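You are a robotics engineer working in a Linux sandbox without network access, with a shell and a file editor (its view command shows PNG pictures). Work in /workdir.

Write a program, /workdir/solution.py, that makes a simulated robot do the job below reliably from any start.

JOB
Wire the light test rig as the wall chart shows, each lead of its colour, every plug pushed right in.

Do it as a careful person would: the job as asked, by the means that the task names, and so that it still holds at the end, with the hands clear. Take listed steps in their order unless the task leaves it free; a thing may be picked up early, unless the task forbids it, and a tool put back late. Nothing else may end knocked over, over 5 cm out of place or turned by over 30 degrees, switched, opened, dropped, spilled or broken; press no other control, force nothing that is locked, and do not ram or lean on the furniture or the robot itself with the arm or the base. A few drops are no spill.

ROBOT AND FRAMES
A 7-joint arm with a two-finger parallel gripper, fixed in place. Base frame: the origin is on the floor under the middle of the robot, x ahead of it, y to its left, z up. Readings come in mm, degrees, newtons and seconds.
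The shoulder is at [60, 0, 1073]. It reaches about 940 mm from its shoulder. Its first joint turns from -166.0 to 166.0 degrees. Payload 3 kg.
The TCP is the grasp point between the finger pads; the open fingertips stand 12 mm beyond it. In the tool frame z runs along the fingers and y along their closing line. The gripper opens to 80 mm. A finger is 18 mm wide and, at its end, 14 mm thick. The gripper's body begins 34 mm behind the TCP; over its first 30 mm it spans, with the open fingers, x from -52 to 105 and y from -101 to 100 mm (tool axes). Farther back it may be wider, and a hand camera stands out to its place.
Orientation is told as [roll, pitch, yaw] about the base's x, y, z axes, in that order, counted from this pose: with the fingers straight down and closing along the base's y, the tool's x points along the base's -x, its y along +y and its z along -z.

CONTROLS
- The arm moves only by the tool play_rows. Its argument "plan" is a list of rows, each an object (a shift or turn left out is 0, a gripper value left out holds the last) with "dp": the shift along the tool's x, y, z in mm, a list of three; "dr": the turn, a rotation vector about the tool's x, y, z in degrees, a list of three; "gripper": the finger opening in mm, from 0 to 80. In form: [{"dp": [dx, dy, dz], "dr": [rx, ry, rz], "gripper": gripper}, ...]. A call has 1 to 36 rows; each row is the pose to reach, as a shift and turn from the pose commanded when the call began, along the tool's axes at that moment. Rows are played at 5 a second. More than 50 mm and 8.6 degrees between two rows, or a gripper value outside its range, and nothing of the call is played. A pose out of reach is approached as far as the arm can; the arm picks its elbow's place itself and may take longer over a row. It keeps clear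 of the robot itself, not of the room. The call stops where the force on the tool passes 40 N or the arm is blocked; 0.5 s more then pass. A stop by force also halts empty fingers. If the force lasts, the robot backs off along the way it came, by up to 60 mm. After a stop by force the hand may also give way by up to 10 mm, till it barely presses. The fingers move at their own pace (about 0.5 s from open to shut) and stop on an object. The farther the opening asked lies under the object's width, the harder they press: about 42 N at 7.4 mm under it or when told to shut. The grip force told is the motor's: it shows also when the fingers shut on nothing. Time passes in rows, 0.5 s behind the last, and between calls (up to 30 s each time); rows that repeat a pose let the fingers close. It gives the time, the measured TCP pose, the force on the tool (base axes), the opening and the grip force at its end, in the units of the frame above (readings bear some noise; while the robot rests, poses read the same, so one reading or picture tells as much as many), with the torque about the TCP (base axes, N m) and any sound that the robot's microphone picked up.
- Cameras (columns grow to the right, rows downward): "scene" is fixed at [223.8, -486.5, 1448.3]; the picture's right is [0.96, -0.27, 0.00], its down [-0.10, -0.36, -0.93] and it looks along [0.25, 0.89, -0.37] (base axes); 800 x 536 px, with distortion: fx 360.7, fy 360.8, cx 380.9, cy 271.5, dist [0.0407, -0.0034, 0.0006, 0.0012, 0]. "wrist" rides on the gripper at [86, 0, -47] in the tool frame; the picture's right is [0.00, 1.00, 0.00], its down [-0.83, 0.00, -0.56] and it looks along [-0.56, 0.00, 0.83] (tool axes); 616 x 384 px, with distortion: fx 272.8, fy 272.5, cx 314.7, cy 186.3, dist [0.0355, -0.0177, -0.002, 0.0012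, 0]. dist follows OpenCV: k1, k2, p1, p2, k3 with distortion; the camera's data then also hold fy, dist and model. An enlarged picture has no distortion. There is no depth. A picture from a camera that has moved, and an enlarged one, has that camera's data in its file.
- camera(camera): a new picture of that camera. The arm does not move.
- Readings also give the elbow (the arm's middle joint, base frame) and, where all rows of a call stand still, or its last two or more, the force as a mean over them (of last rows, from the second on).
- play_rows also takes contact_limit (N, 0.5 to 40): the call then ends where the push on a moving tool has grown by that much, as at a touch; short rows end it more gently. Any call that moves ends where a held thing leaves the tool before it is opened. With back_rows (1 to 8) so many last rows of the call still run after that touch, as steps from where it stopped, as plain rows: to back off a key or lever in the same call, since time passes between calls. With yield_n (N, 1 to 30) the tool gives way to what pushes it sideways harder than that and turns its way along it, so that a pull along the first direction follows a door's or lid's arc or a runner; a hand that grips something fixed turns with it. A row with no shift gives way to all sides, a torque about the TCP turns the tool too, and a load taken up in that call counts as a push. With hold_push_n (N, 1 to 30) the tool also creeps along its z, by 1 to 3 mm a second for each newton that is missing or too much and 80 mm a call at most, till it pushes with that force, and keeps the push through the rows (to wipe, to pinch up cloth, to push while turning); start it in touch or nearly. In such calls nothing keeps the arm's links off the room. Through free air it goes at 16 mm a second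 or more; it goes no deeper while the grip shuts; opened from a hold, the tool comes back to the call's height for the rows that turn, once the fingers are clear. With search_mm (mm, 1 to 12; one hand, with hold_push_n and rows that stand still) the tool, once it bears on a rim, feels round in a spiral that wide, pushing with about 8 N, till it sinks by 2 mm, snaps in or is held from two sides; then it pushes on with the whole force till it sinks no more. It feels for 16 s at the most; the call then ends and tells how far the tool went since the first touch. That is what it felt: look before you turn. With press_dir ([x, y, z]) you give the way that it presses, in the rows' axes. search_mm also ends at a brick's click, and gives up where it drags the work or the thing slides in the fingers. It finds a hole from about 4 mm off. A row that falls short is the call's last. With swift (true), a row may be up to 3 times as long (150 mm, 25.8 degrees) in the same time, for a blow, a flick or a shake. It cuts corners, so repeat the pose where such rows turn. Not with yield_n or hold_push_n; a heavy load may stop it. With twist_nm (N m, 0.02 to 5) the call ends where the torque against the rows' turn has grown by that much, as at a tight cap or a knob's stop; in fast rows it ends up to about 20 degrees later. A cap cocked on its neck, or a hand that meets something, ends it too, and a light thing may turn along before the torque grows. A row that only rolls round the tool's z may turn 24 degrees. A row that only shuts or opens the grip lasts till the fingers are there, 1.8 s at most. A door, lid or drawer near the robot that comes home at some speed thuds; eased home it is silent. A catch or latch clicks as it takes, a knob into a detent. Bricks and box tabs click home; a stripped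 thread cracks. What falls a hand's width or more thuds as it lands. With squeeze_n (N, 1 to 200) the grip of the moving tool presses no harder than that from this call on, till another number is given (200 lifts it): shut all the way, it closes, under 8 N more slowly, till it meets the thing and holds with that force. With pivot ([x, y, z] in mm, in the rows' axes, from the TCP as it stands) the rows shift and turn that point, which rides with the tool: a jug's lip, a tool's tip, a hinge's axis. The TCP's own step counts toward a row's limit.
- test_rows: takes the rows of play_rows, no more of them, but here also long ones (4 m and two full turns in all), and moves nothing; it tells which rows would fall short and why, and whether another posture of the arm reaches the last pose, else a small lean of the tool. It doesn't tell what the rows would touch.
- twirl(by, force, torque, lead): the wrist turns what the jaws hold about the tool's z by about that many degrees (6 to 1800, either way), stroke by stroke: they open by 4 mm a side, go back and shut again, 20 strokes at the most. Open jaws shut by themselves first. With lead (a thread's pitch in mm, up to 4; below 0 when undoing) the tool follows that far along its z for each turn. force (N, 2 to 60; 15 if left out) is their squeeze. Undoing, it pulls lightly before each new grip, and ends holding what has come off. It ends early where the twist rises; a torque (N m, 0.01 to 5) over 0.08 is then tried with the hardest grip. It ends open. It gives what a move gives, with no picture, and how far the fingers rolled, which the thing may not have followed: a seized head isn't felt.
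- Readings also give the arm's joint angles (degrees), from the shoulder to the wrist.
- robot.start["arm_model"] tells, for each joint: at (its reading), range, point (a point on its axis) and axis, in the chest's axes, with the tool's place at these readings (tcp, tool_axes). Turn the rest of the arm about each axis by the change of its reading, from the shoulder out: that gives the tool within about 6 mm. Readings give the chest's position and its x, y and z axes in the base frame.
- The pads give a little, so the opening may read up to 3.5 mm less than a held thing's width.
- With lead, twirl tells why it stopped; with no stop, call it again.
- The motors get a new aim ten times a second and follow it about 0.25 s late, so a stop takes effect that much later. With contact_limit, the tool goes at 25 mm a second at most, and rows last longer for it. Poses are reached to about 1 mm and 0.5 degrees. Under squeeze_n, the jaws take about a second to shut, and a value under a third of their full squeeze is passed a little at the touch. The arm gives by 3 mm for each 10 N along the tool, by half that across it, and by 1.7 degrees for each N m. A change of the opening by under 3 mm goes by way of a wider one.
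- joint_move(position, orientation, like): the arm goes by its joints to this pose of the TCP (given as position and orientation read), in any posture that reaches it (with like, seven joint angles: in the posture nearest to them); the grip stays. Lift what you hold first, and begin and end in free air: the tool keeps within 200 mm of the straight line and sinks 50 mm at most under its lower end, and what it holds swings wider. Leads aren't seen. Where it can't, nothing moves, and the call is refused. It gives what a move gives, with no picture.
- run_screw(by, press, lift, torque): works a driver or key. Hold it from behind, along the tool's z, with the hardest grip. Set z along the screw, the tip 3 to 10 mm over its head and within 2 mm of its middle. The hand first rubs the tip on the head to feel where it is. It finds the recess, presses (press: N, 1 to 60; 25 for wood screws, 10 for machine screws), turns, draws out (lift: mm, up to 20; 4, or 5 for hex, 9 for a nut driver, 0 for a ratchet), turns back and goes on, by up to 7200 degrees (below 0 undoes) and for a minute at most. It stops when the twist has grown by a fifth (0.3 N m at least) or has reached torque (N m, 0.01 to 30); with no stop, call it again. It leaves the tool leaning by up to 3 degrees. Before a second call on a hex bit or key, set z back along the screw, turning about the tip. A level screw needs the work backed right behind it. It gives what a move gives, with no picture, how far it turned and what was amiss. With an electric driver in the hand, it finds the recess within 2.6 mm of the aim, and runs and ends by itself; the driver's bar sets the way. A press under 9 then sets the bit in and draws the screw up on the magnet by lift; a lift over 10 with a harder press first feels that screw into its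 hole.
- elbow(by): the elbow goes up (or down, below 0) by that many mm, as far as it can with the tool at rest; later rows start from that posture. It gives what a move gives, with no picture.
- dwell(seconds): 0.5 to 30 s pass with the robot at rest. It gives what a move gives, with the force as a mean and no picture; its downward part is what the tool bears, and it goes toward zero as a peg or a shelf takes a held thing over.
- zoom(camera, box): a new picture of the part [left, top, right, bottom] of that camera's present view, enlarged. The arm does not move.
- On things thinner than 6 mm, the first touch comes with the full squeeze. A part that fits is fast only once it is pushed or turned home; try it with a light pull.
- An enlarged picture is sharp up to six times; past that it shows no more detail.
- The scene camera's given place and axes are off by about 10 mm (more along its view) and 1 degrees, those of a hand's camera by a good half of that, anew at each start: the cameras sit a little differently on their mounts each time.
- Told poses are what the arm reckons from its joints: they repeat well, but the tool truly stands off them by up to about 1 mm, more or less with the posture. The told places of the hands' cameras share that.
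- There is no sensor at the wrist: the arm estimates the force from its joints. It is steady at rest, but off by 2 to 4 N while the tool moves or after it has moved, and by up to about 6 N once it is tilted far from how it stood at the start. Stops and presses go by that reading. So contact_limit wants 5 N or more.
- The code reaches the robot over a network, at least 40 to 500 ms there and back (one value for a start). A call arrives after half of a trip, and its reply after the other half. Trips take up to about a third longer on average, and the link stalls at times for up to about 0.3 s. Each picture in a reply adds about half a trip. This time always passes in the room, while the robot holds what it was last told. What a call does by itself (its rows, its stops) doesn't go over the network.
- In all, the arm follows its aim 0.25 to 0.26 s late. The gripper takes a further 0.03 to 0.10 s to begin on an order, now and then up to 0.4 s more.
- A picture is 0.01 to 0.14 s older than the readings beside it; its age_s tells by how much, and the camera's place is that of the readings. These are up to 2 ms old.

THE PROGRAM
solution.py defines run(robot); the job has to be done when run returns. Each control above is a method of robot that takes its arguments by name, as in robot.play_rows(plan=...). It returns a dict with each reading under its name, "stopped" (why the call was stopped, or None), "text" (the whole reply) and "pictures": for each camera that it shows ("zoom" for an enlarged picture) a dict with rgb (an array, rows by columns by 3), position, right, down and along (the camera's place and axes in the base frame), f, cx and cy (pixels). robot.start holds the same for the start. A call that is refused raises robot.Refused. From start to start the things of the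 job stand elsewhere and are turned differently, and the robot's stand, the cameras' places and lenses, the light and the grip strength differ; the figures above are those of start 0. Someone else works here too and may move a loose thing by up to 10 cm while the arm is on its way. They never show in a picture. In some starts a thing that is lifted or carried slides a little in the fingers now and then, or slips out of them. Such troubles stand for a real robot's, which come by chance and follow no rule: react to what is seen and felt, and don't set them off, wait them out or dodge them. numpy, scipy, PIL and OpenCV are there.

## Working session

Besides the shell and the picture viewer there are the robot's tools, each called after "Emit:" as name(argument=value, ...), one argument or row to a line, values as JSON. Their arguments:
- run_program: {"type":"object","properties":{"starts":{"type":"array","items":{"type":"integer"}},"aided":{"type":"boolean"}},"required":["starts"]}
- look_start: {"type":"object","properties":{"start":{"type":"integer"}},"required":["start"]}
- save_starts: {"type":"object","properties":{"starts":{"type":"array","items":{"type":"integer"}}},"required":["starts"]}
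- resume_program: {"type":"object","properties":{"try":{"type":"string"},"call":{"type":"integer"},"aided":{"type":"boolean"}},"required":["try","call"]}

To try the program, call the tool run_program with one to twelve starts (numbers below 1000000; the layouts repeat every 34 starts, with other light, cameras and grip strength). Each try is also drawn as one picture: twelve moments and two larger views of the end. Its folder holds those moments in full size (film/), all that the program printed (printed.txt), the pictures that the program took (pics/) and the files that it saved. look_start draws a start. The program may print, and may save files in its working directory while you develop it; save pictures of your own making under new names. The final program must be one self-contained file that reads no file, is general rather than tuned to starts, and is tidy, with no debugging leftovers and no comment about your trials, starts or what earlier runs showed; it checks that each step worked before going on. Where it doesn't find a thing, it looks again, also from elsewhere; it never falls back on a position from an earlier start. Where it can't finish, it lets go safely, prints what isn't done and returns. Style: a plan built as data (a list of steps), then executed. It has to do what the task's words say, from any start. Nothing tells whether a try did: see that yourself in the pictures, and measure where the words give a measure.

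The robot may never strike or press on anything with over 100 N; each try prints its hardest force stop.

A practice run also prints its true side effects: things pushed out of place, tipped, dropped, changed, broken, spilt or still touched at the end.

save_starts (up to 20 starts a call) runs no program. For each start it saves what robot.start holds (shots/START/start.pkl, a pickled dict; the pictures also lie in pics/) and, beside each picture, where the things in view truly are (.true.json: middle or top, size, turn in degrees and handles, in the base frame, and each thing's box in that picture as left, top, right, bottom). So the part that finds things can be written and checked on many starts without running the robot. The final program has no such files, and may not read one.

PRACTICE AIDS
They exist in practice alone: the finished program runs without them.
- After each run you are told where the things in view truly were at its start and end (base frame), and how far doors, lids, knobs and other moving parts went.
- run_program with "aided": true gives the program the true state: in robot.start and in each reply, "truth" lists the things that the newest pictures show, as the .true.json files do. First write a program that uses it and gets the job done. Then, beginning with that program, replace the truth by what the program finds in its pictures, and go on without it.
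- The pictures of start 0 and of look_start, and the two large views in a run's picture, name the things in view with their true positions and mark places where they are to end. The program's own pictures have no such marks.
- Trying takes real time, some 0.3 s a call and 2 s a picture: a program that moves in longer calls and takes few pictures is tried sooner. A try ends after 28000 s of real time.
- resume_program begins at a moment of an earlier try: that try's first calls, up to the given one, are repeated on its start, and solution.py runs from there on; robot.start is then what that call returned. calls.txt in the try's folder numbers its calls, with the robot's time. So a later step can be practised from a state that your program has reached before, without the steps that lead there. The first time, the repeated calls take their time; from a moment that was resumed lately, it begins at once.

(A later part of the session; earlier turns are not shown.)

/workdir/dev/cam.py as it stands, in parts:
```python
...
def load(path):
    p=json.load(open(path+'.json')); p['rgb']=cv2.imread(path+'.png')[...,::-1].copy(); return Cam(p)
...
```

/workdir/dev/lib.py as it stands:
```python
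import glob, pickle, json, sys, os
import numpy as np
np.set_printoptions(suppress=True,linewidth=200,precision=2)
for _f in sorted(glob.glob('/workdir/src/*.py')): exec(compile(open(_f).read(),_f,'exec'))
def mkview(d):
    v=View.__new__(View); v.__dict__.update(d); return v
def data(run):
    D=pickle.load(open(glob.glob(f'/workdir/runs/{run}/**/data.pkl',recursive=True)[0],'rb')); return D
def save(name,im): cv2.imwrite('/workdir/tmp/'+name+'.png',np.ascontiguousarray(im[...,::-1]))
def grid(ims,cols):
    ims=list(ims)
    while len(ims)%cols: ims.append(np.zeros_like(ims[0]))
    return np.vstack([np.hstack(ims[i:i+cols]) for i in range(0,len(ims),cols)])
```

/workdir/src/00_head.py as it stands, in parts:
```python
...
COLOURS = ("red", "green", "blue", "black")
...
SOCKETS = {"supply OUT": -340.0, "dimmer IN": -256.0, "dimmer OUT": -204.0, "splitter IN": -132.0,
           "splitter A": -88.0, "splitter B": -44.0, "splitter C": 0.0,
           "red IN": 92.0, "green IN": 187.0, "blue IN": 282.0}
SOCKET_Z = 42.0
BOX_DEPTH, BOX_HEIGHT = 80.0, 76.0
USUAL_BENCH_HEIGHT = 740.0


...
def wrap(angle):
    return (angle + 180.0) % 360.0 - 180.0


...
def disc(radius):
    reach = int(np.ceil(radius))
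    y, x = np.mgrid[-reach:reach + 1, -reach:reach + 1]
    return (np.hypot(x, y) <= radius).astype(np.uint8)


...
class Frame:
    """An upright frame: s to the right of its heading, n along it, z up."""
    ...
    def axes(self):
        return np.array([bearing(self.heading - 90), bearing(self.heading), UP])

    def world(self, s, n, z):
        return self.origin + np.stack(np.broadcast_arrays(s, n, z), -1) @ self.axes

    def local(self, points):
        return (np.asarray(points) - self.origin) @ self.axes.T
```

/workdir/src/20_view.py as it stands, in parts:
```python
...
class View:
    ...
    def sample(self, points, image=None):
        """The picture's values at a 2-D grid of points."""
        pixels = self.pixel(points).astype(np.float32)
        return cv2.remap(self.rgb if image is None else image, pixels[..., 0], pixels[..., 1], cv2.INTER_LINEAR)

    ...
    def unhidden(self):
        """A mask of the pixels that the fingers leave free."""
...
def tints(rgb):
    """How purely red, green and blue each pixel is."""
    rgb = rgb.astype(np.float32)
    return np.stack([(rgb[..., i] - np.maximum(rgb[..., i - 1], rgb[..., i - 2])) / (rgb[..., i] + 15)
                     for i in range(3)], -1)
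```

View /workdir/tmp/a.png

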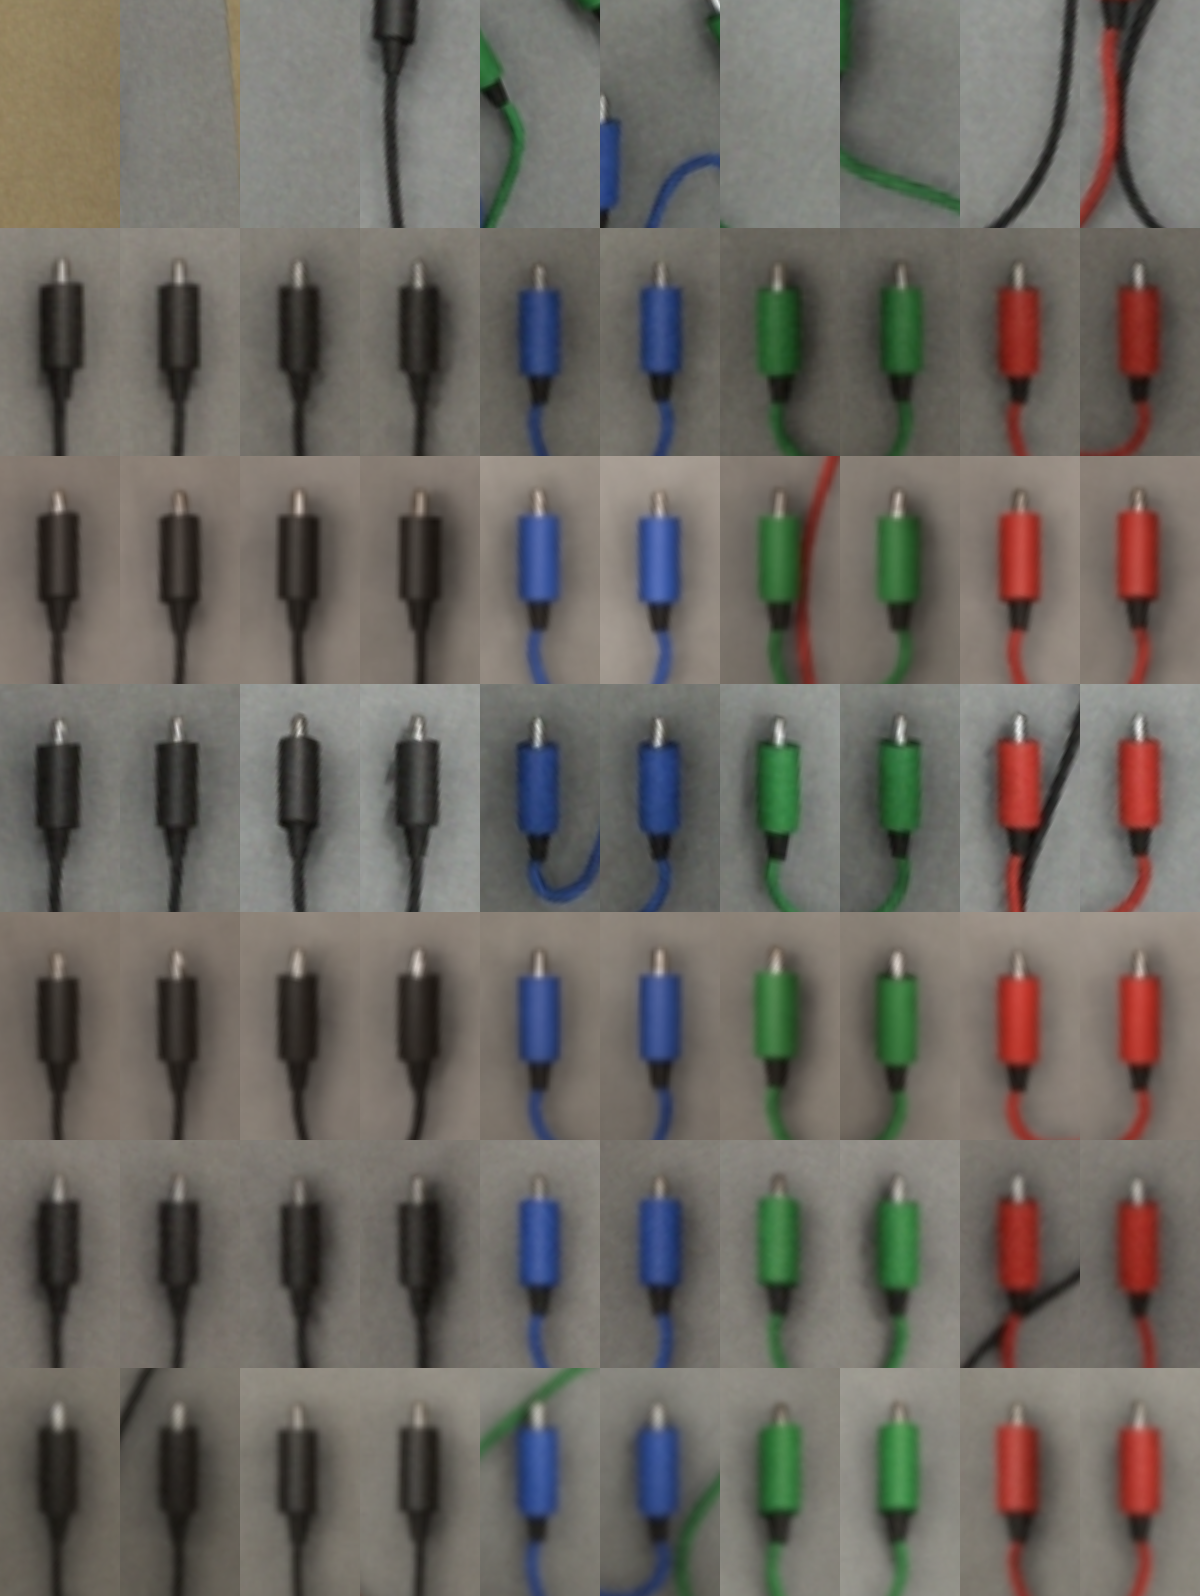

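```bash
cd /workdir; rm -rf runs/006_start0; cat > src/40_bench.py <<'E'
# ---------------------------------------------------------------- seeing the leads

def patch(along, across):
    """Spots that fill a rectangle of a plug's own plane, and its mirror image beyond the axis."""
    spots = np.add.outer(*(np.linspace(a, b, int((b - a) / 2.5) + 2) * k for (a, b), k in ((along, 1), (across, 1j))))
    return np.r_[spots.ravel(), spots.ravel().conj()]


# Where a plug shows its colour or black, and where it does not: weight, colour (else its own), spots.
PLUG_LOOKS = [(1.0, None, patch((-13, 13), (1, 6))), (-0.5, None, patch((-13, 13), (8.5, 10.5))),
              (-0.3, None, patch((15.5, 18), (1, 6))), (-0.2, None, patch((-19, -16), (6, 7.5))),
              (0.4, "black", patch((-23, -16), (0.5, 2))), (-0.3, "black", patch((16, 22), (0.5, 2))),
              (0.2, None, patch((-29, -26), (0.5, 1)))]


@dataclass(eq=False)
class Plug:
    """A plug's middle and the way that its tip points, as complex numbers s + n j."""
    colour: str
    spot: complex
    way: complex
    likeness: float = 0.0

    @property
    def tail(self):
        return self.spot - self.way * PLUG_LENGTH / 2


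class TopView:
    """A picture redrawn as a map of the bench with 1 mm cells, and split by the leads' colours."""

    def __init__(self, view, rig):
        self.view, self.rig, self.corner = view, rig, complex(BENCH_LEFT, BENCH_FRONT)
        self.nadir = rig.spot_of(view.place)
        spots = np.add.outer(1j * np.arange(BENCH_FRONT, 0), np.arange(BENCH_LEFT, BENCH_RIGHT))
        points = rig.at(spots, PLUG_RADIUS)
        self.seen = cv2.erode(view.sample(points, view.unhidden()), disc(3), borderValue=0).astype(np.float32)
        rgb = view.sample(points)
        rgb[self.seen == 0] = np.median(rgb[self.seen > 0], axis=0)
        ground = cv2.resize(cv2.medianBlur(rgb[::3, ::3].copy(), 21), rgb.shape[1::-1])
        ratio = rgb / cv2.GaussianBlur(ground.astype(np.float32) + 1, (0, 0), 5)
        purity = ratio - np.maximum(np.roll(ratio, 1, -1), np.roll(ratio, 2, -1))
        paints = [*np.moveaxis((purity - 0.08) / (0.5, 0.24, 0.35), -1, 0),
                  (0.75 - ratio.max(-1)) / 0.3 - 4 * np.maximum(purity.max(-1) - 0.06, 0)]
        self.paint = {colour: np.clip(paint, 0, 1) * self.seen for colour, paint in zip(COLOURS, paints)}

    def read(self, layer, spots):
        cells = np.asarray(spots) - self.corner
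        return ndimage.map_coordinates(layer, [cells.imag.ravel(), cells.real.ravel()], order=1).reshape(cells.shape)

    def likeness(self, colour, spots, ways):
        return sum(weight * self.read(self.paint[paint or colour], spots[:, None] + ways[:, None] * shape).mean(1)
                   for weight, paint, shape in PLUG_LOOKS)

    def fit(self, colour, spot):
        """The plug near a spot that is most like what the map shows."""
        way = 1.0
        for shift, turns in ((4, np.arange(0, 360, 15)), (1.5, np.arange(-12, 13, 4)), (0.5, np.arange(-3, 4, 1))):
            steps = shift * np.arange(-2, 3)
            a, b, turn = (grid.ravel() for grid in np.meshgrid(steps, steps[1:-1], turns))
            ways = way * np.exp(1j * np.radians(turn))
            spots = spot + ways * (a + 1j * b)
            scores = self.likeness(colour, spots, ways)
            spot, way = spots[scores.argmax()], ways[scores.argmax()]
        return Plug(colour, spot, way, scores.max())

    def plugs(self, colour):
        """The loose plugs of a colour."""
        depth = cv2.distanceTransform((self.paint[colour] > 0.5).astype(np.uint8), cv2.DIST_L2, 5)
        found = []
        while depth.max() > 4:
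            row, column = np.unravel_index(depth.argmax(), depth.shape)
            found.append(self.fit(colour, self.corner + complex(column, row)))
            middle = found[-1].spot - self.corner
            for x, y in ((column, row), (middle.real, middle.imag)):
                cv2.circle(depth, (int(x), int(y)), 9, 0, -1)
        return distinct([plug for plug in found if plug.likeness > 0.8], lambda plug: -plug.likeness)

    def follow(self, colour, spot, way, length):
        """The likeliest courses of a cable from its end on: per step their spots, ways, costs and parents."""
        doubt = 1 - np.maximum(cv2.GaussianBlur(self.paint[colour], (0, 0), 0.7), 0.6 * (1 - self.seen))
        turns = np.radians([-30, -18, -9, -4, 0, 4, 9, 18, 30])
        steps = [(np.array([spot]), np.array([way]), np.zeros(1), np.zeros(1, int))]
        for _ in range(int(length / CABLE_STEP)):
            spots, ways, costs, _ = steps[-1]
            ways = ways[:, None] * np.exp(1j * turns)
            spots = spots[:, None] + ways * CABLE_STEP
            costs = (costs[:, None] + 1 - self.read(1 - doubt, spots) + 3 * turns ** 2).ravel()
            spots, ways, order = spots.ravel(), ways.ravel(), costs.argsort()
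            cells = np.round(spots / 2.5) + 1000 * np.round(np.angle(ways) / 0.2)
            kept = order[np.sort(np.unique(cells[order], return_index=True)[1])[:400]]
            steps.append((spots[kept], ways[kept], costs[kept], kept // len(turns)))
        return steps


def distinct(plugs, rank):
    """The plugs without second sightings of the same one."""
    kept = []
    for plug in sorted(plugs, key=rank):
        if all(abs(plug.spot - other.spot) > 13 for other in kept):
            kept.append(plug)
    return kept
E
python - <<'E'
import re
p='/workdir/src/00_head.py'; s=open(p).read()
s=s.replace('''USUAL_BENCH_HEIGHT = 740.0
''','''BENCH_LEFT, BENCH_RIGHT, BENCH_FRONT = -418, 382, -328
USUAL_BENCH_HEIGHT = 740.0
PLUG_LENGTH, PLUG_RADIUS = 48.0, 7.0
CABLE_STEP = 5.0
''')
s=s.replace('''        return (np.asarray(points) - self.origin) @ self.axes.T
''','''        return (np.asarray(points) - self.origin) @ self.axes.T

    def at(self, spots, z):
        return self.world(np.real(spots), np.imag(spots), z)

    def spot_of(self, points):
        return self.local(points) @ (1, 1j, 0)
''')
open(p,'w').write(s)
E
cat > dev/t5.py <<'E'
exec(open('dev/lib.py').read())
import time
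ims=[]
for r in sorted(glob.glob('runs/00[67]_start*')):
    D=data(r[5:]); rig=Frame(*D['rig']); st=r.split('start')[1]
    T=[t for t in json.load(open(f'shots/{st}/pics/000_scene.true.json'))['things'] if 'plug' in t['name']]
    t0=time.time(); tops=[TopView(mkview(v),rig) for v in D['views'][:3]]; t1=time.time()
    txt=[]
    for c in COLOURS:
        L=[(p,abs(p.spot-t.nadir)) for t in tops for p in t.plugs(c)]; d={p:x for p,x in L}
        P=distinct(list(d),d.get)
        for p in P:
            t=min([t for t in T if t['name'].startswith(c)],key=lambda t:abs(rig.spot_of(t['centre'])-p.spot))
            e=(p.spot-rig.spot_of(t['centre']))/p.way
            txt.append(f"{p.likeness:.2f}({e.real:.1f},{e.imag:.1f},{wrap(rig.heading-90+np.degrees(np.angle(p.way))-t['yaw']-90):.0f})")
    print(st,len(txt),' '.join(txt),round(t1-t0,2),round(time.time()-t1,2))
    # lengths
    for c,top in (('black',tops[0]),('red',tops[1]),('green',tops[1]),('blue',tops[2])):
        P=top.plugs(c); o=[]
        for p in P[:2]:
            steps=top.follow(c,p.tail,-p.way,520)
            for q in P:
                if q is p: continue
                best=min(((costs+np.minimum(abs(sp-q.tail)/3,30)+2*abs(w-q.way)).min(),k*5) for k,(sp,w,costs,_) in enumerate(steps) if k>50)
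                o.append((round(best[0]),best[1]))
        print('   ',c,o,end='')
    print()
    t=tops[0]; im=(np.stack([t.paint[c] for c in COLOURS[:3]],-1)+t.paint['black'][...,None]*.8+(1-t.seen[...,None])*.2).clip(0,1)
    ims.append((im[::-1,:620]*255).astype(np.uint8))
save('a',grid(ims[:10],2))
E
python dev/t5.py
```

```text
1 18 1.38(0.7,0.4,2) 1.37(0.3,0.2,-3) 1.43(-0.3,-0.8,0) 1.46(-0.4,0.8,0) 1.42(-0.8,0.1,-2) 1.43(0.4,0.1,3) 1.37(0.8,-0.5,1) 1.14(14.6,-1.7,-164) 1.44(0.6,0.2,1) 1.14(14.3,-1.8,-165) 1.12(14.1,-2.6,-165) 1.49(1.2,0.9,1) 1.12(16.7,2.8,162) 1.45(1.3,-0.0,-2) 0.88(224.9,-357.1,175) 1.00(213.7,-417.9,178) 1.19(-15.5,298.8,25) 1.12(128.9,-278.1,-172) 0.23 0.25
    black [(5, 300), (34, 315), (34, 315), (34, 260), (38, 255), (38, 255), (38, 255), (24, 345), (9, 330), (5, 300), (33, 255), (35, 255), (34, 255), (37, 255), (23, 255), (38, 255), (9, 335), (24, 335)]    red [(15, 400), (15, 400)]    green [(24, 400), (24, 395)]    blue [(13, 405), (13, 405)]
4 21 1.43(1.4,0.6,2) 1.44(1.0,0.3,-2) 1.40(0.3,0.9,-1) 1.43(-0.3,0.7,4) 1.43(0.2,0.5,-2) 1.41(-0.5,0.5,3) 1.05(14.5,1.8,166) 1.38(0.3,0.3,0) 1.09(14.5,-2.1,-166) 1.38(2.4,-0.2,1) 1.02(15.1,3.4,166) 1.28(-0.1,-0.0,2) 1.11(14.5,-2.7,-165) 1.48(0.8,0.6,0) 0.85(235.9,-274.7,147) 0.82(-26.9,-156.9,-179) 0.81(-88.4,-81.5,-149) 0.89(-12.3,178.0,17) 0.94(230.0,-336.1,150) 1.12(-22.8,217.8,6) 1.11(89.0,-207.2,174) 0.22 0.29
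    black [(23, 255), (5, 305), (35, 255), (35, 255), (21, 345), (38, 255), (9, 335), (26, 280), (38, 255), (35, 315), (38, 255), (34, 260), (34, 260), (5, 300), (34, 290), (38, 255), (38, 255), (38, 255), (23, 345), (9, 335), (35, 310), (38, 255)]    red [(14, 405), (14, 405)]    green [(25, 395), (46, 255)]    blue [(15, 405), (15, 405)]
0 21 1.40(0.9,0.1,2) 1.43(0.9,0.4,-3) 1.42(-0.2,-0.1,1) 1.44(-0.8,0.8,-4) 1.36(-1.0,0.2,2) 1.40(-1.2,0.5,-2) 1.09(14.3,-3.4,-166) 1.51(0.6,1.2,-0) 1.08(14.8,0.9,163) 1.11(13.1,-1.9,-165) 0.92(85.2,12.5,163) 1.33(1.1,1.3,-2) 1.12(14.2,-3.3,-166) 1.48(0.1,0.9,-2) 1.25(1.1,0.8,-4) 0.89(160.8,-257.2,159) 0.86(-256.7,293.6,-41) 0.87(54.9,-108.8,-152) 0.92(344.4,-220.0,125) 1.09(-112.4,212.3,-17) 1.10(169.4,-191.4,154) 0.2 0.25
    black [(4, 300), (34, 315), (8, 335), (37, 320), (37, 255), (37, 255), (34, 255), (22, 370), (37, 320), (4, 300), (34, 315), (20, 340), (37, 255), (37, 255), (37, 255), (34, 320), (9, 335), (37, 255)]    red [(10, 400), (9, 400)]    green [(26, 395), (32, 305)]    blue [(26, 400), (25, 400)]
12 20 1.36(-2.3,0.3,2) 1.37(-1.5,0.5,-2) 1.37(-2.2,1.1,-0) 1.45(-0.4,1.8,-1) 1.41(-1.7,0.3,-2) 1.42(-1.0,0.3,3) 1.50(-1.6,0.8,2) 1.48(-0.6,0.2,-0) 1.54(-2.1,0.6,-0) 1.37(-1.1,0.2,1) 1.15(15.5,-2.4,-164) 1.14(17.3,1.3,163) 1.07(17.2,2.1,161) 0.93(65.2,-29.8,-142) 0.90(81.0,-380.5,152) 0.80(4.2,-95.0,170) 1.03(16.2,2.5,159) 0.96(80.9,-431.7,154) 1.10(-52.3,-234.6,176) 0.98(94.7,228.3,-0) 0.19 0.27
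    black [(5, 300), (5, 270), (9, 365), (13, 400), (38, 255), (34, 310), (5, 300), (24, 335), (8, 320), (12, 355), (38, 255), (34, 255)]    red [(17, 400), (16, 400)]    green [(31, 390), (41, 290)]    blue [(21, 400), (21, 405)]
15 21 1.32(-0.8,0.9,3) 1.34(0.4,0.6,-3) 1.40(-0.9,0.3,0) 1.41(0.7,0.5,-2) 1.43(0.1,0.3,-1) 1.45(0.3,0.5,3) 1.53(-0.5,0.5,0) 1.35(-0.3,-0.9,1) 1.13(16.2,-1.5,-164) 1.14(15.8,1.4,164) 1.47(-0.4,1.2,-1) 1.22(-1.0,-0.1,4) 1.08(16.7,-2.5,-162) 0.82(-88.9,19.2,7) 1.07(18.1,2.7,160) 0.83(282.4,-257.3,151) 0.89(-175.2,368.4,-14) 0.96(283.5,-313.3,152) 1.05(-43.6,-204.4,-146) 0.98(53.5,1.6,171) 1.07(-102.4,31.4,9) 0.19 0.28
    black [(7, 300), (37, 320), (37, 320), (10, 330), (39, 255), (39, 255), (40, 255), (36, 320), (6, 300), (36, 255), (36, 255), (25, 365), (31, 370), (39, 255), (39, 255), (36, 255)]    red [(49, 255), (46, 255)]    green [(23, 405), (22, 405)]    blue [(20, 405), (20, 405)]
16 15 1.34(-0.4,-0.1,1) 1.37(0.4,1.0,-0) 1.43(1.3,0.7,1) 1.42(1.0,0.0,-4) 1.34(-1.0,0.7,-3) 1.34(0.3,0.8,2) 1.03(15.7,1.5,168) 1.43(-0.7,0.6,-0) 1.49(0.1,0.4,-0) 1.06(14.9,-1.6,-164) 1.40(-0.2,-0.3,-0) 1.51(0.4,0.7,-1) 1.07(14.7,1.2,167) 0.87(118.3,-321.7,151) 1.06(18.4,2.7,161) 0.19 0.26
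    black [(9, 290), (14, 375), (29, 385), (13, 325), (33, 445), (18, 410), (9, 295), (23, 390), (36, 415), (25, 355), (39, 420), (25, 410)]    red [(46, 255), (46, 255)]    green [(27, 405), (27, 405)]    blue [(25, 400), (25, 400)]
2 18 1.45(0.2,1.3,2) 1.46(0.4,1.0,-4) 1.45(0.2,-0.7,-1) 1.47(-0.5,1.1,-2) 1.47(1.6,0.6,-4) 1.46(1.9,0.4,3) 1.11(15.3,-2.4,-165) 1.39(0.4,-0.0,2) 1.12(0.0,-0.3,3) 1.04(18.6,6.5,163) 1.10(14.9,1.5,167) 1.44(0.2,0.3,-1) 1.10(14.5,-2.6,-166) 1.15(5.2,-5.9,-3) 0.86(76.2,-118.9,-144) 0.90(-94.6,55.3,21) 1.09(-147.0,156.6,17) 1.09(218.8,-92.4,177) 0.2 0.29
    black [(4, 305), (33, 255), (33, 255), (8, 335), (23, 340), (34, 305), (37, 255), (37, 255), (37, 255), (37, 255), (4, 305), (34, 270), (33, 255), (23, 340), (8, 335), (34, 255), (37, 255), (37, 255), (37, 255), (37, 315)]    red [(7, 400), (7, 400)]    green [(31, 275), (24, 415)]    blue [(13, 405), (13, 405)]
23 24 1.50(0.0,-0.1,1) 1.50(-1.1,0.0,-3) 1.44(-0.7,-0.2,-2) 1.44(-0.2,0.6,2) 1.43(-1.0,0.7,1) 1.44(-0.8,0.5,-4) 1.50(-1.3,0.9,-1) 0.91(41.0,3.4,169) 0.89(86.2,14.4,164) 1.49(-1.0,1.8,-0) 1.12(16.2,-0.8,-164) 0.87(94.3,-11.3,-169) 1.37(0.1,-1.5,2) 1.13(15.9,-1.0,-166) 1.43(-0.3,-1.3,-0) 0.91(-179.1,-225.3,180) 1.08(17.1,1.1,162) 0.97(-120.6,-211.4,169) 1.13(-62.2,-30.7,-32) 1.06(17.7,1.6,160) 0.97(81.4,-94.9,-133) 0.97(43.7,231.8,-37) 0.90(-95.1,-120.0,169) 1.02(92.9,268.7,-25) 0.2 0.31
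    black [(4, 300), (5, 275), (7, 320), (8, 280), (11, 355), (37, 255), (37, 255), (34, 255), (33, 255), (8, 310), (24, 290), (16, 255), (5, 300), (6, 285), (6, 335), (10, 315), (10, 365), (38, 255), (38, 255), (34, 255), (34, 265), (11, 345), (9, 265), (11, 260)]    red [(8, 410), (7, 405)]    green [(16, 410), (16, 410)]    blue [(15, 405), (15, 405)]
26 19 1.38(-1.7,-0.2,1) 1.39(-1.3,0.0,-4) 1.38(-2.0,0.8,1) 1.49(-0.3,1.2,-1) 1.46(0.2,0.1,-3) 1.45(0.3,0.9,4) 1.30(0.6,-0.9,3) 1.14(14.9,-0.8,-164) 1.43(0.0,-0.9,0) 1.09(15.4,2.6,163) 1.43(0.5,-0.2,-1) 1.11(14.0,2.9,164) 1.38(0.3,-0.1,-1) 0.99(116.0,-98.2,-134) 1.07(17.7,-4.1,-165) 0.89(-78.8,-104.1,-96) 1.08(-60.0,-282.7,-126) 0.92(120.7,269.7,61) 0.83(-32.9,-333.6,-128) 0.2 0.25
    black [(28, 510), (34, 335), (4, 300), (8, 330), (37, 255), (37, 255), (37, 255), (28, 255), (35, 335), (37, 255), (35, 320), (4, 305), (35, 320), (38, 255), (9, 340), (19, 345), (38, 255), (38, 255), (34, 260), (38, 255)]    red [(11, 400), (11, 400)]    green [(52, 255), (24, 275)]    blue [(12, 405), (12, 410)]
33 22 1.40(-0.3,-0.7,1) 1.40(-0.3,-0.4,-3) 1.45(0.7,-0.8,0) 1.43(-0.2,0.3,0) 1.42(0.4,-0.6,2) 1.44(0.0,-0.6,-3) 1.53(0.2,-0.0,0) 1.11(14.9,-1.7,-166) 1.50(0.5,-0.5,-2) 1.27(-0.4,1.0,-8) 1.04(14.5,-4.4,-165) 1.02(29.6,5.9,162) 1.54(0.8,-0.6,0) 1.13(14.3,2.4,165) 1.11(69.7,5.2,172) 1.08(15.1,1.9,162) 0.84(79.5,-432.4,137) 0.86(48.9,-181.8,150) 1.17(-64.5,278.8,-44) 0.94(39.9,-133.8,156) 1.13(170.3,-242.3,118) 0.99(68.7,103.7,139) 0.19 0.27
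    black [(18, 365), (6, 385), (5, 300), (35, 265), (38, 260), (24, 355), (9, 275), (11, 420), (9, 330), (9, 315), (26, 255), (7, 300), (19, 255), (35, 255), (39, 255), (25, 275), (28, 255), (11, 335), (11, 255), (15, 255)]    red [(14, 400), (14, 400)]    green [(25, 395), (25, 395)]    blue [(16, 405), (15, 405)]
6 20 1.47(1.1,0.6,3) 1.46(0.7,0.8,-2) 1.44(0.8,0.2,1) 1.44(0.3,-0.1,-4) 1.39(-1.3,0.5,2) 1.41(-1.0,0.5,-2) 1.47(0.4,0.2,1) 1.55(0.8,0.8,0) 1.15(14.3,-2.1,-165) 1.49(1.3,1.2,-1) 1.11(13.1,-3.2,-168) 1.33(0.4,0.5,1) 1.11(16.6,-3.1,-163) 0.82(75.8,-307.4,165) 0.85(26.0,-145.4,137) 1.04(19.3,3.0,161) 0.88(300.5,-291.2,143) 0.99(41.9,0.7,171) 1.07(-4.3,259.9,-6) 1.11(78.9,-252.1,162) 0.18 0.24
    black [(19, 395), (43, 255), (43, 255), (47, 255), (47, 255), (24, 430), (47, 255), (43, 255), (46, 255), (15, 330), (27, 425), (39, 435), (24, 415), (47, 255), (30, 390), (39, 430), (45, 270), (46, 255)]    red [(9, 410), (8, 405)]    green [(24, 400), (24, 400)]    blue [(22, 400), (22, 400)]
7 23 1.47(0.7,-1.2,0) 1.47(0.9,-0.4,-1) 1.44(0.1,0.1,0) 1.43(2.2,-0.6,1) 1.43(-0.5,-0.3,-1) 1.45(-0.8,0.7,3) 1.11(15.7,2.3,166) 1.48(-0.7,-0.2,0) 1.12(15.6,2.0,164) 1.39(-0.3,0.4,-2) 1.38(-1.0,-0.5,0) 0.95(28.7,7.1,158) 1.43(0.3,-0.9,-3) 1.09(14.7,-1.8,-167) 1.11(53.8,3.1,173) 0.95(30.0,7.8,159) 0.86(-58.9,-512.9,160) 1.07(-184.3,243.9,-73) 1.03(263.9,-185.7,92) 1.09(-60.2,-14.6,-16) 1.05(103.0,12.8,166) 1.02(74.9,-5.3,-179) 0.81(-54.4,-560.6,161) 0.17 0.25
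    black [(7, 365), (6, 300), (12, 295), (10, 335), (22, 335), (11, 360), (11, 395), (36, 255), (36, 265), (11, 380), (7, 365), (7, 390), (5, 300), (10, 420), (11, 395), (12, 400), (17, 370), (35, 255), (37, 260), (17, 385)]    red [(9, 405), (9, 405)]    green [(23, 405), (22, 405)]    blue [(18, 405), (18, 405)]
```

View /workdir/tmp/a.png

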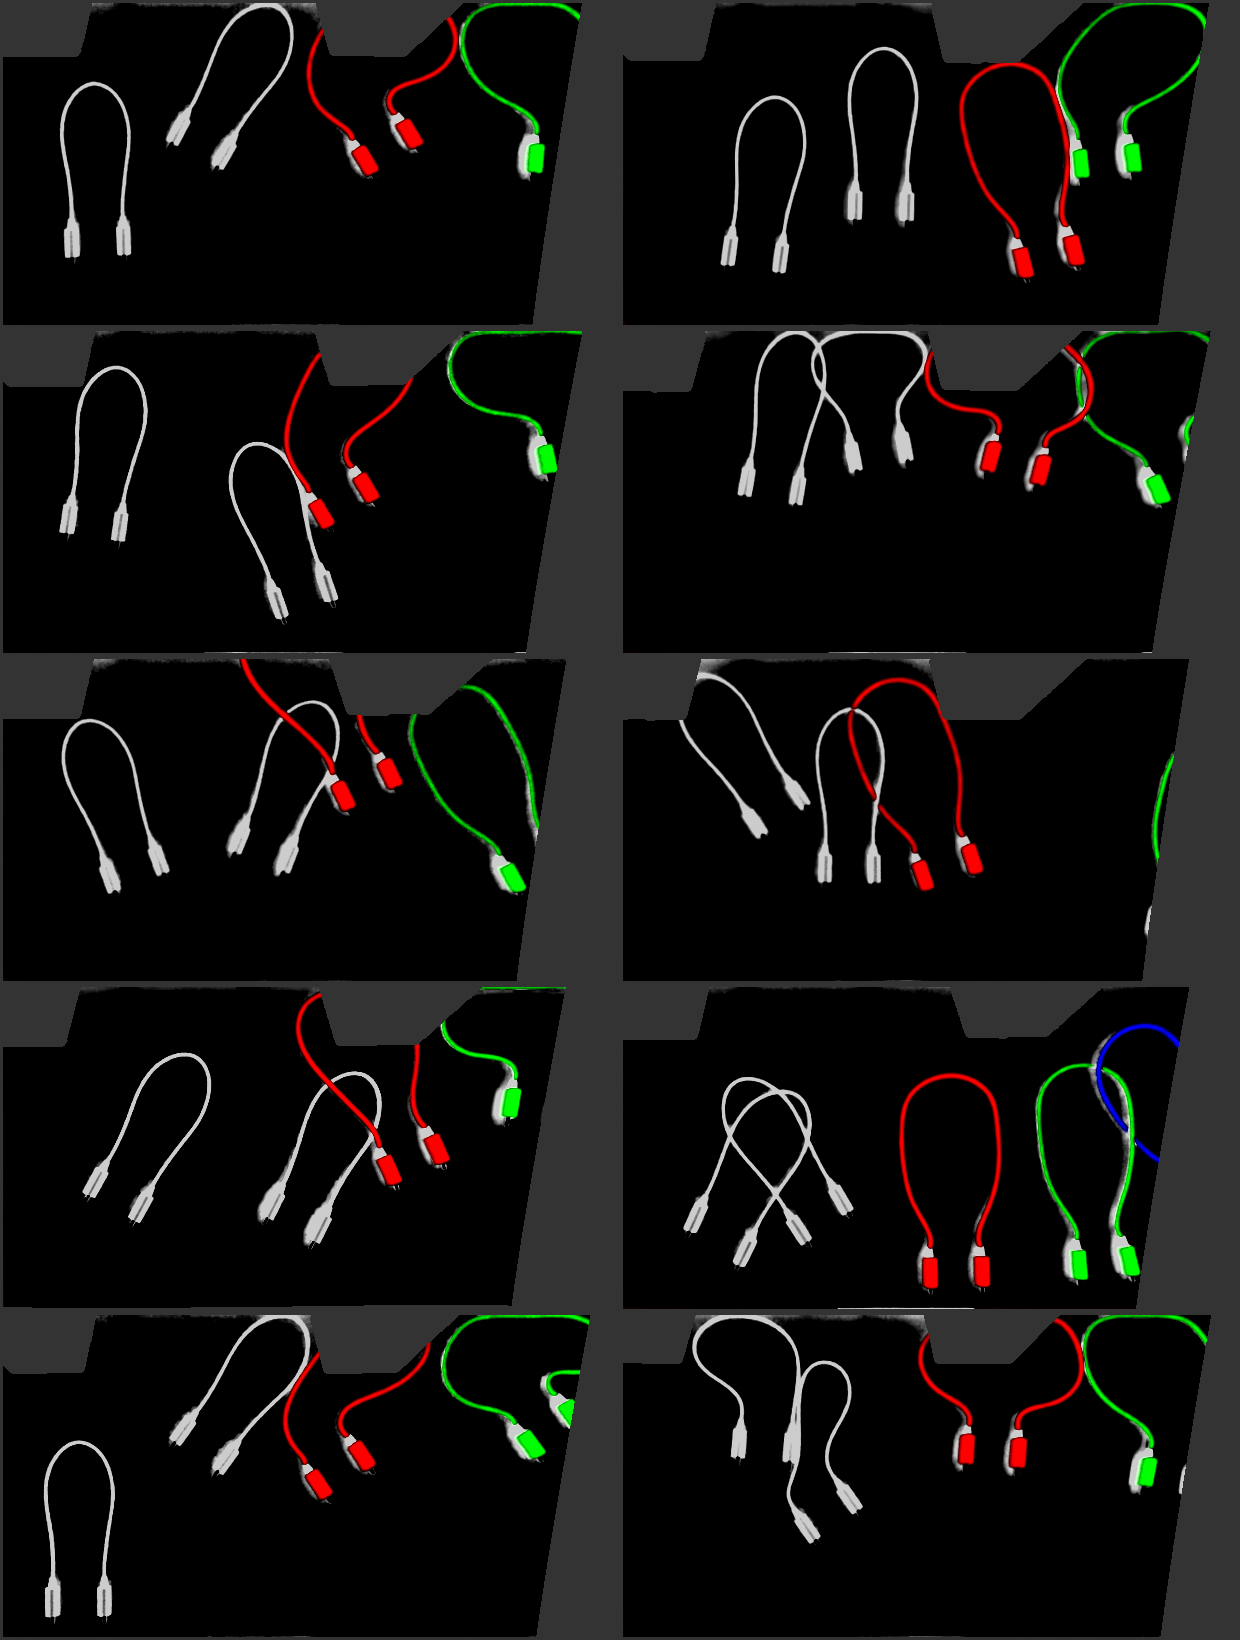

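```bash
cd /workdir; cat > dev/t6.py <<'E'
exec(open('dev/lib.py').read())
ims=[]
for r,vi,s0,n0 in (('007_start2',0,-170,-290),('007_start2',1,-170,-290),('007_start33',0,-320,-240),('007_start23',1,20,-310),('007_start6',0,-320,-200),('007_start12',0,-310,-190)):
    D=data(r); rig=Frame(*D['rig']); v=mkview(D['views'][vi])
    S,N=np.meshgrid(np.arange(s0,s0+200,.5),np.arange(n0+150,n0,-.5))
    im=v.sample(rig.world(S,N,7)); bg=cv2.medianBlur(im,121).astype(float)
    q=(im/bg).max(-1)
    col=cv2.applyColorMap((np.floor(np.clip(q,0,1.0)*10)*25).astype(np.uint8),cv2.COLORMAP_TURBO)[...,::-1]
    ims+= [im,col]
save('a',grid(ims,4))
E
python dev/t6.py
```

```text
(no output)
```

View /workdir/tmp/a.png

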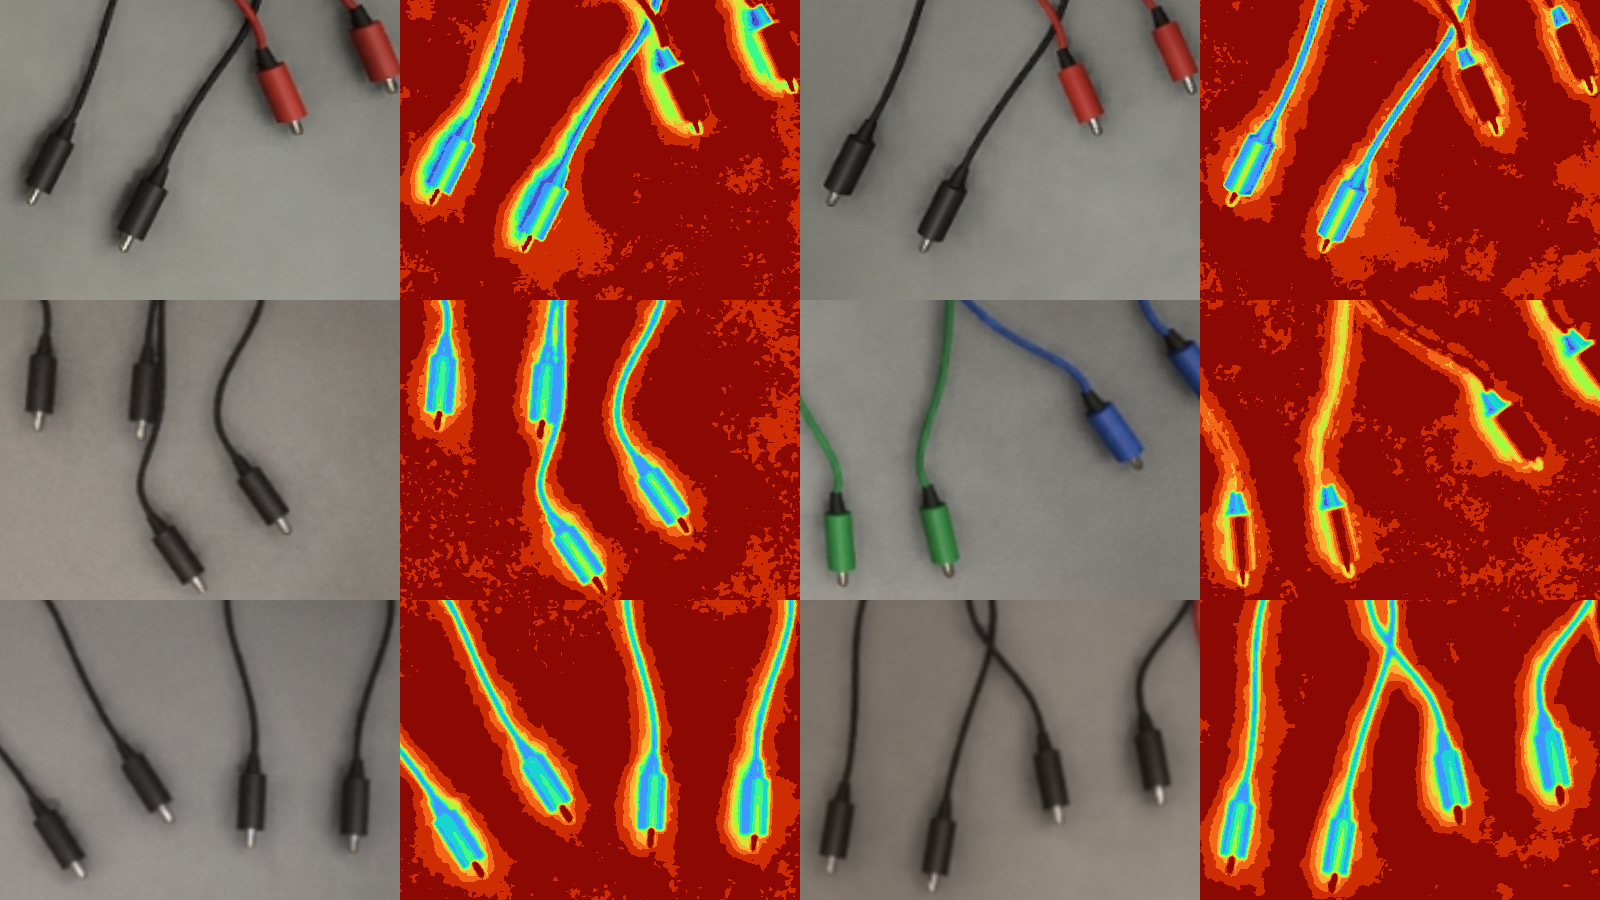

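```bash
cd /workdir; python - <<'E'
p='/workdir/src/40_bench.py'; s=open(p).read()
s=s.replace('''        paints = [*np.moveaxis((purity - 0.08) / (0.5, 0.24, 0.35), -1, 0),
                  (0.75 - ratio.max(-1)) / 0.3 - 4 * np.maximum(purity.max(-1) - 0.06, 0)]
''','''        matt = cv2.morphologyEx(ratio.max(-1), cv2.MORPH_OPEN, disc(2))
        paints = [*np.moveaxis((purity - 0.06) / (0.5, 0.22, 0.33), -1, 0),
                  (0.65 - matt) / 0.3 - 6 * np.maximum(purity.max(-1) - 0.06, 0)]
''')
s=s.replace('''    def plugs(self, colour):
        """The loose plugs of a colour."""
        depth = cv2.distanceTransform((self.paint[colour] > 0.5).astype(np.uint8), cv2.DIST_L2, 5)
''','''    def plugs(self, colour, reach):
        """The loose plugs of a colour within `reach` to either side of the camera."""
        depth = cv2.distanceTransform((self.paint[colour] > 0.4).astype(np.uint8), cv2.DIST_L2, 5)
        depth[:, np.abs(np.arange(BENCH_LEFT, BENCH_RIGHT) - self.nadir.real) > reach] = 0
''')
s=s.replace("plug.likeness > 0.8]","plug.likeness > 0.6]")
open(p,'w').write(s)
E
cat > dev/t5.py <<'E'
exec(open('dev/lib.py').read())
import time
ims=[]
for r in sorted(glob.glob('runs/00[67]_start*')):
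    D=data(r[5:]); rig=Frame(*D['rig']); st=r.split('start')[1]
    T=[t for t in json.load(open(f'shots/{st}/pics/000_scene.true.json'))['things'] if 'plug' in t['name']]
    t0=time.time(); tops=[TopView(mkview(v),rig) for v in D['views'][:3]]; t1=time.time()
    good=[];bad=[];err=[]
    for c in COLOURS:
        for top in tops:
          for p in top.plugs(c,170):
            t=min([t for t in T if t['name'].startswith(c)],key=lambda t:abs(rig.spot_of(t['centre'])-p.spot))
            e=(p.spot-rig.spot_of(t['centre']))/p.way; a=wrap(rig.heading-90+np.degrees(np.angle(p.way))-t['yaw']-90)
            if abs(e)<6 and abs(a)<20: good.append(p.likeness); err.append((e.real,e.imag,a))
            else: bad.append((c,round(p.likeness,2),np.round(p.spot)))
    print(st,len(good),round(min(good),2),np.abs(err).max(0),*[f"{c} {l} {s}" for c,l,s in bad])
E
python dev/t5.py
```

```text
1 13 1.34 [0.84 1.08 5.14] black 1.0700000524520874 (-345-227j) black 1.059999942779541 (-186-142j) black 1.0499999523162842 (-293-226j) black 1.0399999618530273 (-232-119j)
4 12 1.38 [1.23 1.09 4.  ] black 1.0499999523162842 (-131-192j) black 1.0499999523162842 (-181-191j) black 1.0199999809265137 (-258-243j)
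0 15 1.34 [1.84 1.46 4.01] black 1.100000023841858 (-349-176j) black 1.090000033378601 (-95-245j) black 1.0 (-113-168j) black 1.0499999523162842 (-146-261j) black 1.0 (-94-245j)
12 14 1.28 [2.27 1.68 4.02] black 1.1200000047683716 (-137-107j)
15 15 1.27 [1.17 1.39 4.98] black 1.0700000524520874 (-311-208j) black 1.0499999523162842 (-173-171j) black 1.0199999809265137 (-267-191j) black 1.0199999809265137 (-128-187j) black 0.7300000190734863 (-88-123j) black 1.059999942779541 (-173-170j) black 1.0199999809265137 (-126-188j)
16 15 1.29 [1.11 1.42 5.98] black 0.9900000095367432 (-164-197j)
2 14 1.12 [1.69 1.24 4.02] black 1.0099999904632568 (-139-208j) black 1.0 (-92-228j)
23 13 1.42 [1.32 1.52 3.02] black 1.090000033378601 (-289-254j) black 1.0800000429153442 (-338-220j) black 0.8500000238418579 (-259-210j) black 0.8500000238418579 (-234-139j) black 0.6100000143051147 (88-257j)
26 14 1.36 [1.12 1.37 4.02] black 1.100000023841858 (-312-276j) black 1.090000033378601 (-367-275j) black 1.0800000429153442 (-186-134j)
33 13 1.35 [1.76 0.66 4.99] black 1.1100000143051147 (-300-117j) black 1.0800000429153442 (-237-67j) black 1.0499999523162842 (-246-112j)
6 13 1.33 [1.32 1.63 3.98] black 1.090000033378601 (-300-157j) black 1.0800000429153442 (-192-136j) black 1.059999942779541 (-145-138j) black 1.090000033378601 (-143-138j)
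7 14 1.34 [2.15 1.24 4.01] black 1.0700000524520874 (-367-176j) black 1.059999942779541 (-361-135j) black 1.0099999904632568 (-284-251j)
```

```bash
cd /workdir; cat > dev/t7.py <<'E'
exec(open('dev/lib.py').read())
rows=[]
for r in sorted(glob.glob('runs/007_start*')):
    D=data(r[5:]); rig=Frame(*D['rig'])
    out=[]
    for vi in (2,3):
        v=mkview(D['views'][vi]); S,N=np.meshgrid(np.arange(370,480,.25),np.arange(-200,-170,1.))
        im=v.sample(rig.world(S,N,0)); out.append(im)
    rows.append(np.hstack(out))
    print(r,[rig.local(mkview(D['views'][vi]).place).round() for vi in (2,3)])
im=np.vstack(rows)
for x in range(0,880,40): cv2.line(im,(x,0),(x,6),(255,255,0),1); cv2.putText(im,str(370+(x%440)//4),(x,16),0,.35,(255,255,0))
save('a',im)
E
python dev/t7.py
```

```text
runs/007_start0 [array([ 235., -192.,  327.]), array([ 324., -229.,  335.])]
runs/007_start12 [array([ 241., -189.,  324.]), array([ 330., -231.,  334.])]
runs/007_start15 [array([ 235., -187.,  315.]), array([ 328., -224.,  326.])]
runs/007_start16 [array([ 240., -189.,  321.]), array([ 332., -228.,  330.])]
runs/007_start2 [array([ 238., -185.,  315.]), array([ 333., -224.,  325.])]
runs/007_start23 [array([ 235., -189.,  315.]), array([ 328., -225.,  325.])]
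runs/007_start26 [array([ 238., -193.,  330.]), array([ 325., -233.,  338.])]
runs/007_start33 [array([ 245., -193.,  322.]), array([ 332., -235.,  331.])]
runs/007_start6 [array([ 237., -188.,  324.]), array([ 329., -228.,  335.])]
runs/007_start7 [array([ 242., -190.,  305.]), array([ 332., -229.,  315.])]
```

View /workdir/tmp/a.png

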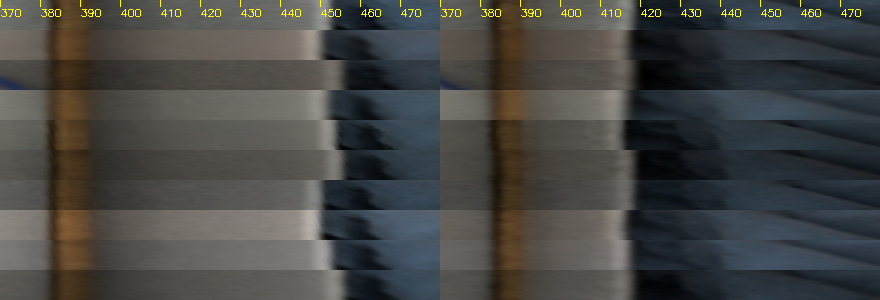

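```bash
cd /workdir; cat > src/35_chart.py <<'E'
# ---------------------------------------------------------------- reading the chart

@dataclass(frozen=True)
class Lead:
    colour: str
    sockets: tuple

    def __str__(self):
        return f"{self.colour} lead from {self.sockets[0]} to {self.sockets[1]}"


def charted_leads(view, rig):
    """The leads that the chart shows: a wire drops from each socket and meets its mate at its foot."""
    along, up = np.meshgrid(np.arange(-400, 400, 0.5), np.arange(420, 110, -0.5))
    points = rig.world(along, WALL, up)
    rgb = view.sample(points).astype(np.float32)
    paper = cv2.morphologyEx(cv2.GaussianBlur(rgb, (0, 0), 1), cv2.MORPH_CLOSE, np.ones((1, 25), np.uint8))
    ratio = rgb / (paper + 1)
    ink = (ratio.min(-1) < 0.62) * cv2.erode(view.sample(points, view.unhidden()), np.ones((1, 25), np.uint8))
    upright = cv2.morphologyEx(ink, cv2.MORPH_OPEN, np.ones((20, 1), np.uint8))
    counts = (np.diff(upright.astype(int), axis=1) > 0).sum(1)
    band = np.nonzero(ndimage.binary_erosion(counts == len(SOCKETS), iterations=12))[0]
    if not len(band):
        return []
    row, wires = band[-1], []
    for (columns,), name in zip(ndimage.find_objects(ndimage.label(upright[row])[0]), SOCKETS):
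        column = (columns.start + columns.stop) // 2
        tint = tints(255 * ratio[row - 10:row + 10, column].mean(0))
        drawn = ndimage.binary_closing(upright[row - 20:, column - 6:column + 7].any(1), iterations=12)
        wires.append((COLOURS[tint.argmax()] if tint.max() > 0.15 else "black", drawn[20:].argmin(), name))
    leads = []
    while wires:
        colour, foot, name = wires.pop(0)
        mates = [wire for wire in wires if wire[0] == colour and abs(wire[1] - foot) < 20]
        if not mates:
            return []
        wires.remove(mates[0])
        leads.append(Lead(colour, (name, mates[0][2])))
    return leads


E
sed -i 's/^BOX_DEPTH, BOX_HEIGHT = 80.0, 76.0/BOX_DEPTH, WALL = 80.0, 120.0/' src/00_head.py
cat > dev/t8.py <<'E'
exec(open('dev/lib.py').read())
for r in sorted(glob.glob('runs/007_start*')):
    D=data(r[5:]); rig=Frame(*D['rig'])
    print(r,[str(l) for l in charted_leads(mkview(D['views'][4]),rig)])
E
python dev/t8.py
```

```text
runs/007_start0 ['black lead from supply OUT to dimmer IN', 'black lead from dimmer OUT to splitter IN', 'green lead from splitter A to green IN', 'blue lead from splitter B to blue IN', 'red lead from splitter C to red IN']
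runs/007_start12 ['black lead from supply OUT to dimmer IN', 'black lead from dimmer OUT to splitter IN', 'green lead from splitter A to green IN', 'blue lead from splitter B to blue IN', 'red lead from splitter C to red IN']
runs/007_start15 ['black lead from supply OUT to dimmer IN', 'black lead from dimmer OUT to splitter IN', 'green lead from splitter A to green IN', 'blue lead from splitter B to blue IN', 'red lead from splitter C to red IN']
runs/007_start16 ['black lead from supply OUT to dimmer IN', 'black lead from dimmer OUT to splitter IN', 'green lead from splitter A to green IN', 'blue lead from splitter B to blue IN', 'red lead from splitter C to red IN']
runs/007_start2 ['black lead from supply OUT to dimmer IN', 'black lead from dimmer OUT to splitter IN', 'green lead from splitter A to green IN', 'blue lead from splitter B to blue IN', 'red lead from splitter C to red IN']
runs/007_start23 ['black lead from supply OUT to dimmer IN', 'black lead from dimmer OUT to splitter IN', 'green lead from splitter A to green IN', 'blue lead from splitter B to blue IN', 'red lead from splitter C to red IN']
runs/007_start26 ['black lead from supply OUT to dimmer IN', 'black lead from dimmer OUT to splitter IN', 'green lead from splitter A to green IN', 'blue lead from splitter B to blue IN', 'red lead from splitter C to red IN']
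runs/007_start33 ['black lead from supply OUT to dimmer IN', 'black lead from dimmer OUT to splitter IN', 'green lead from splitter A to green IN', 'blue lead from splitter B to blue IN', 'red lead from splitter C to red IN']
runs/007_start6 ['black lead from supply OUT to dimmer IN', 'black lead from dimmer OUT to splitter IN', 'green lead from splitter A to green IN', 'blue lead from splitter B to blue IN', 'red lead from splitter C to red IN']
runs/007_start7 ['black lead from supply OUT to dimmer IN', 'black lead from dimmer OUT to splitter IN', 'green lead from splitter A to green IN', 'blue lead from splitter B to blue IN', 'red lead from splitter C to red IN']
```

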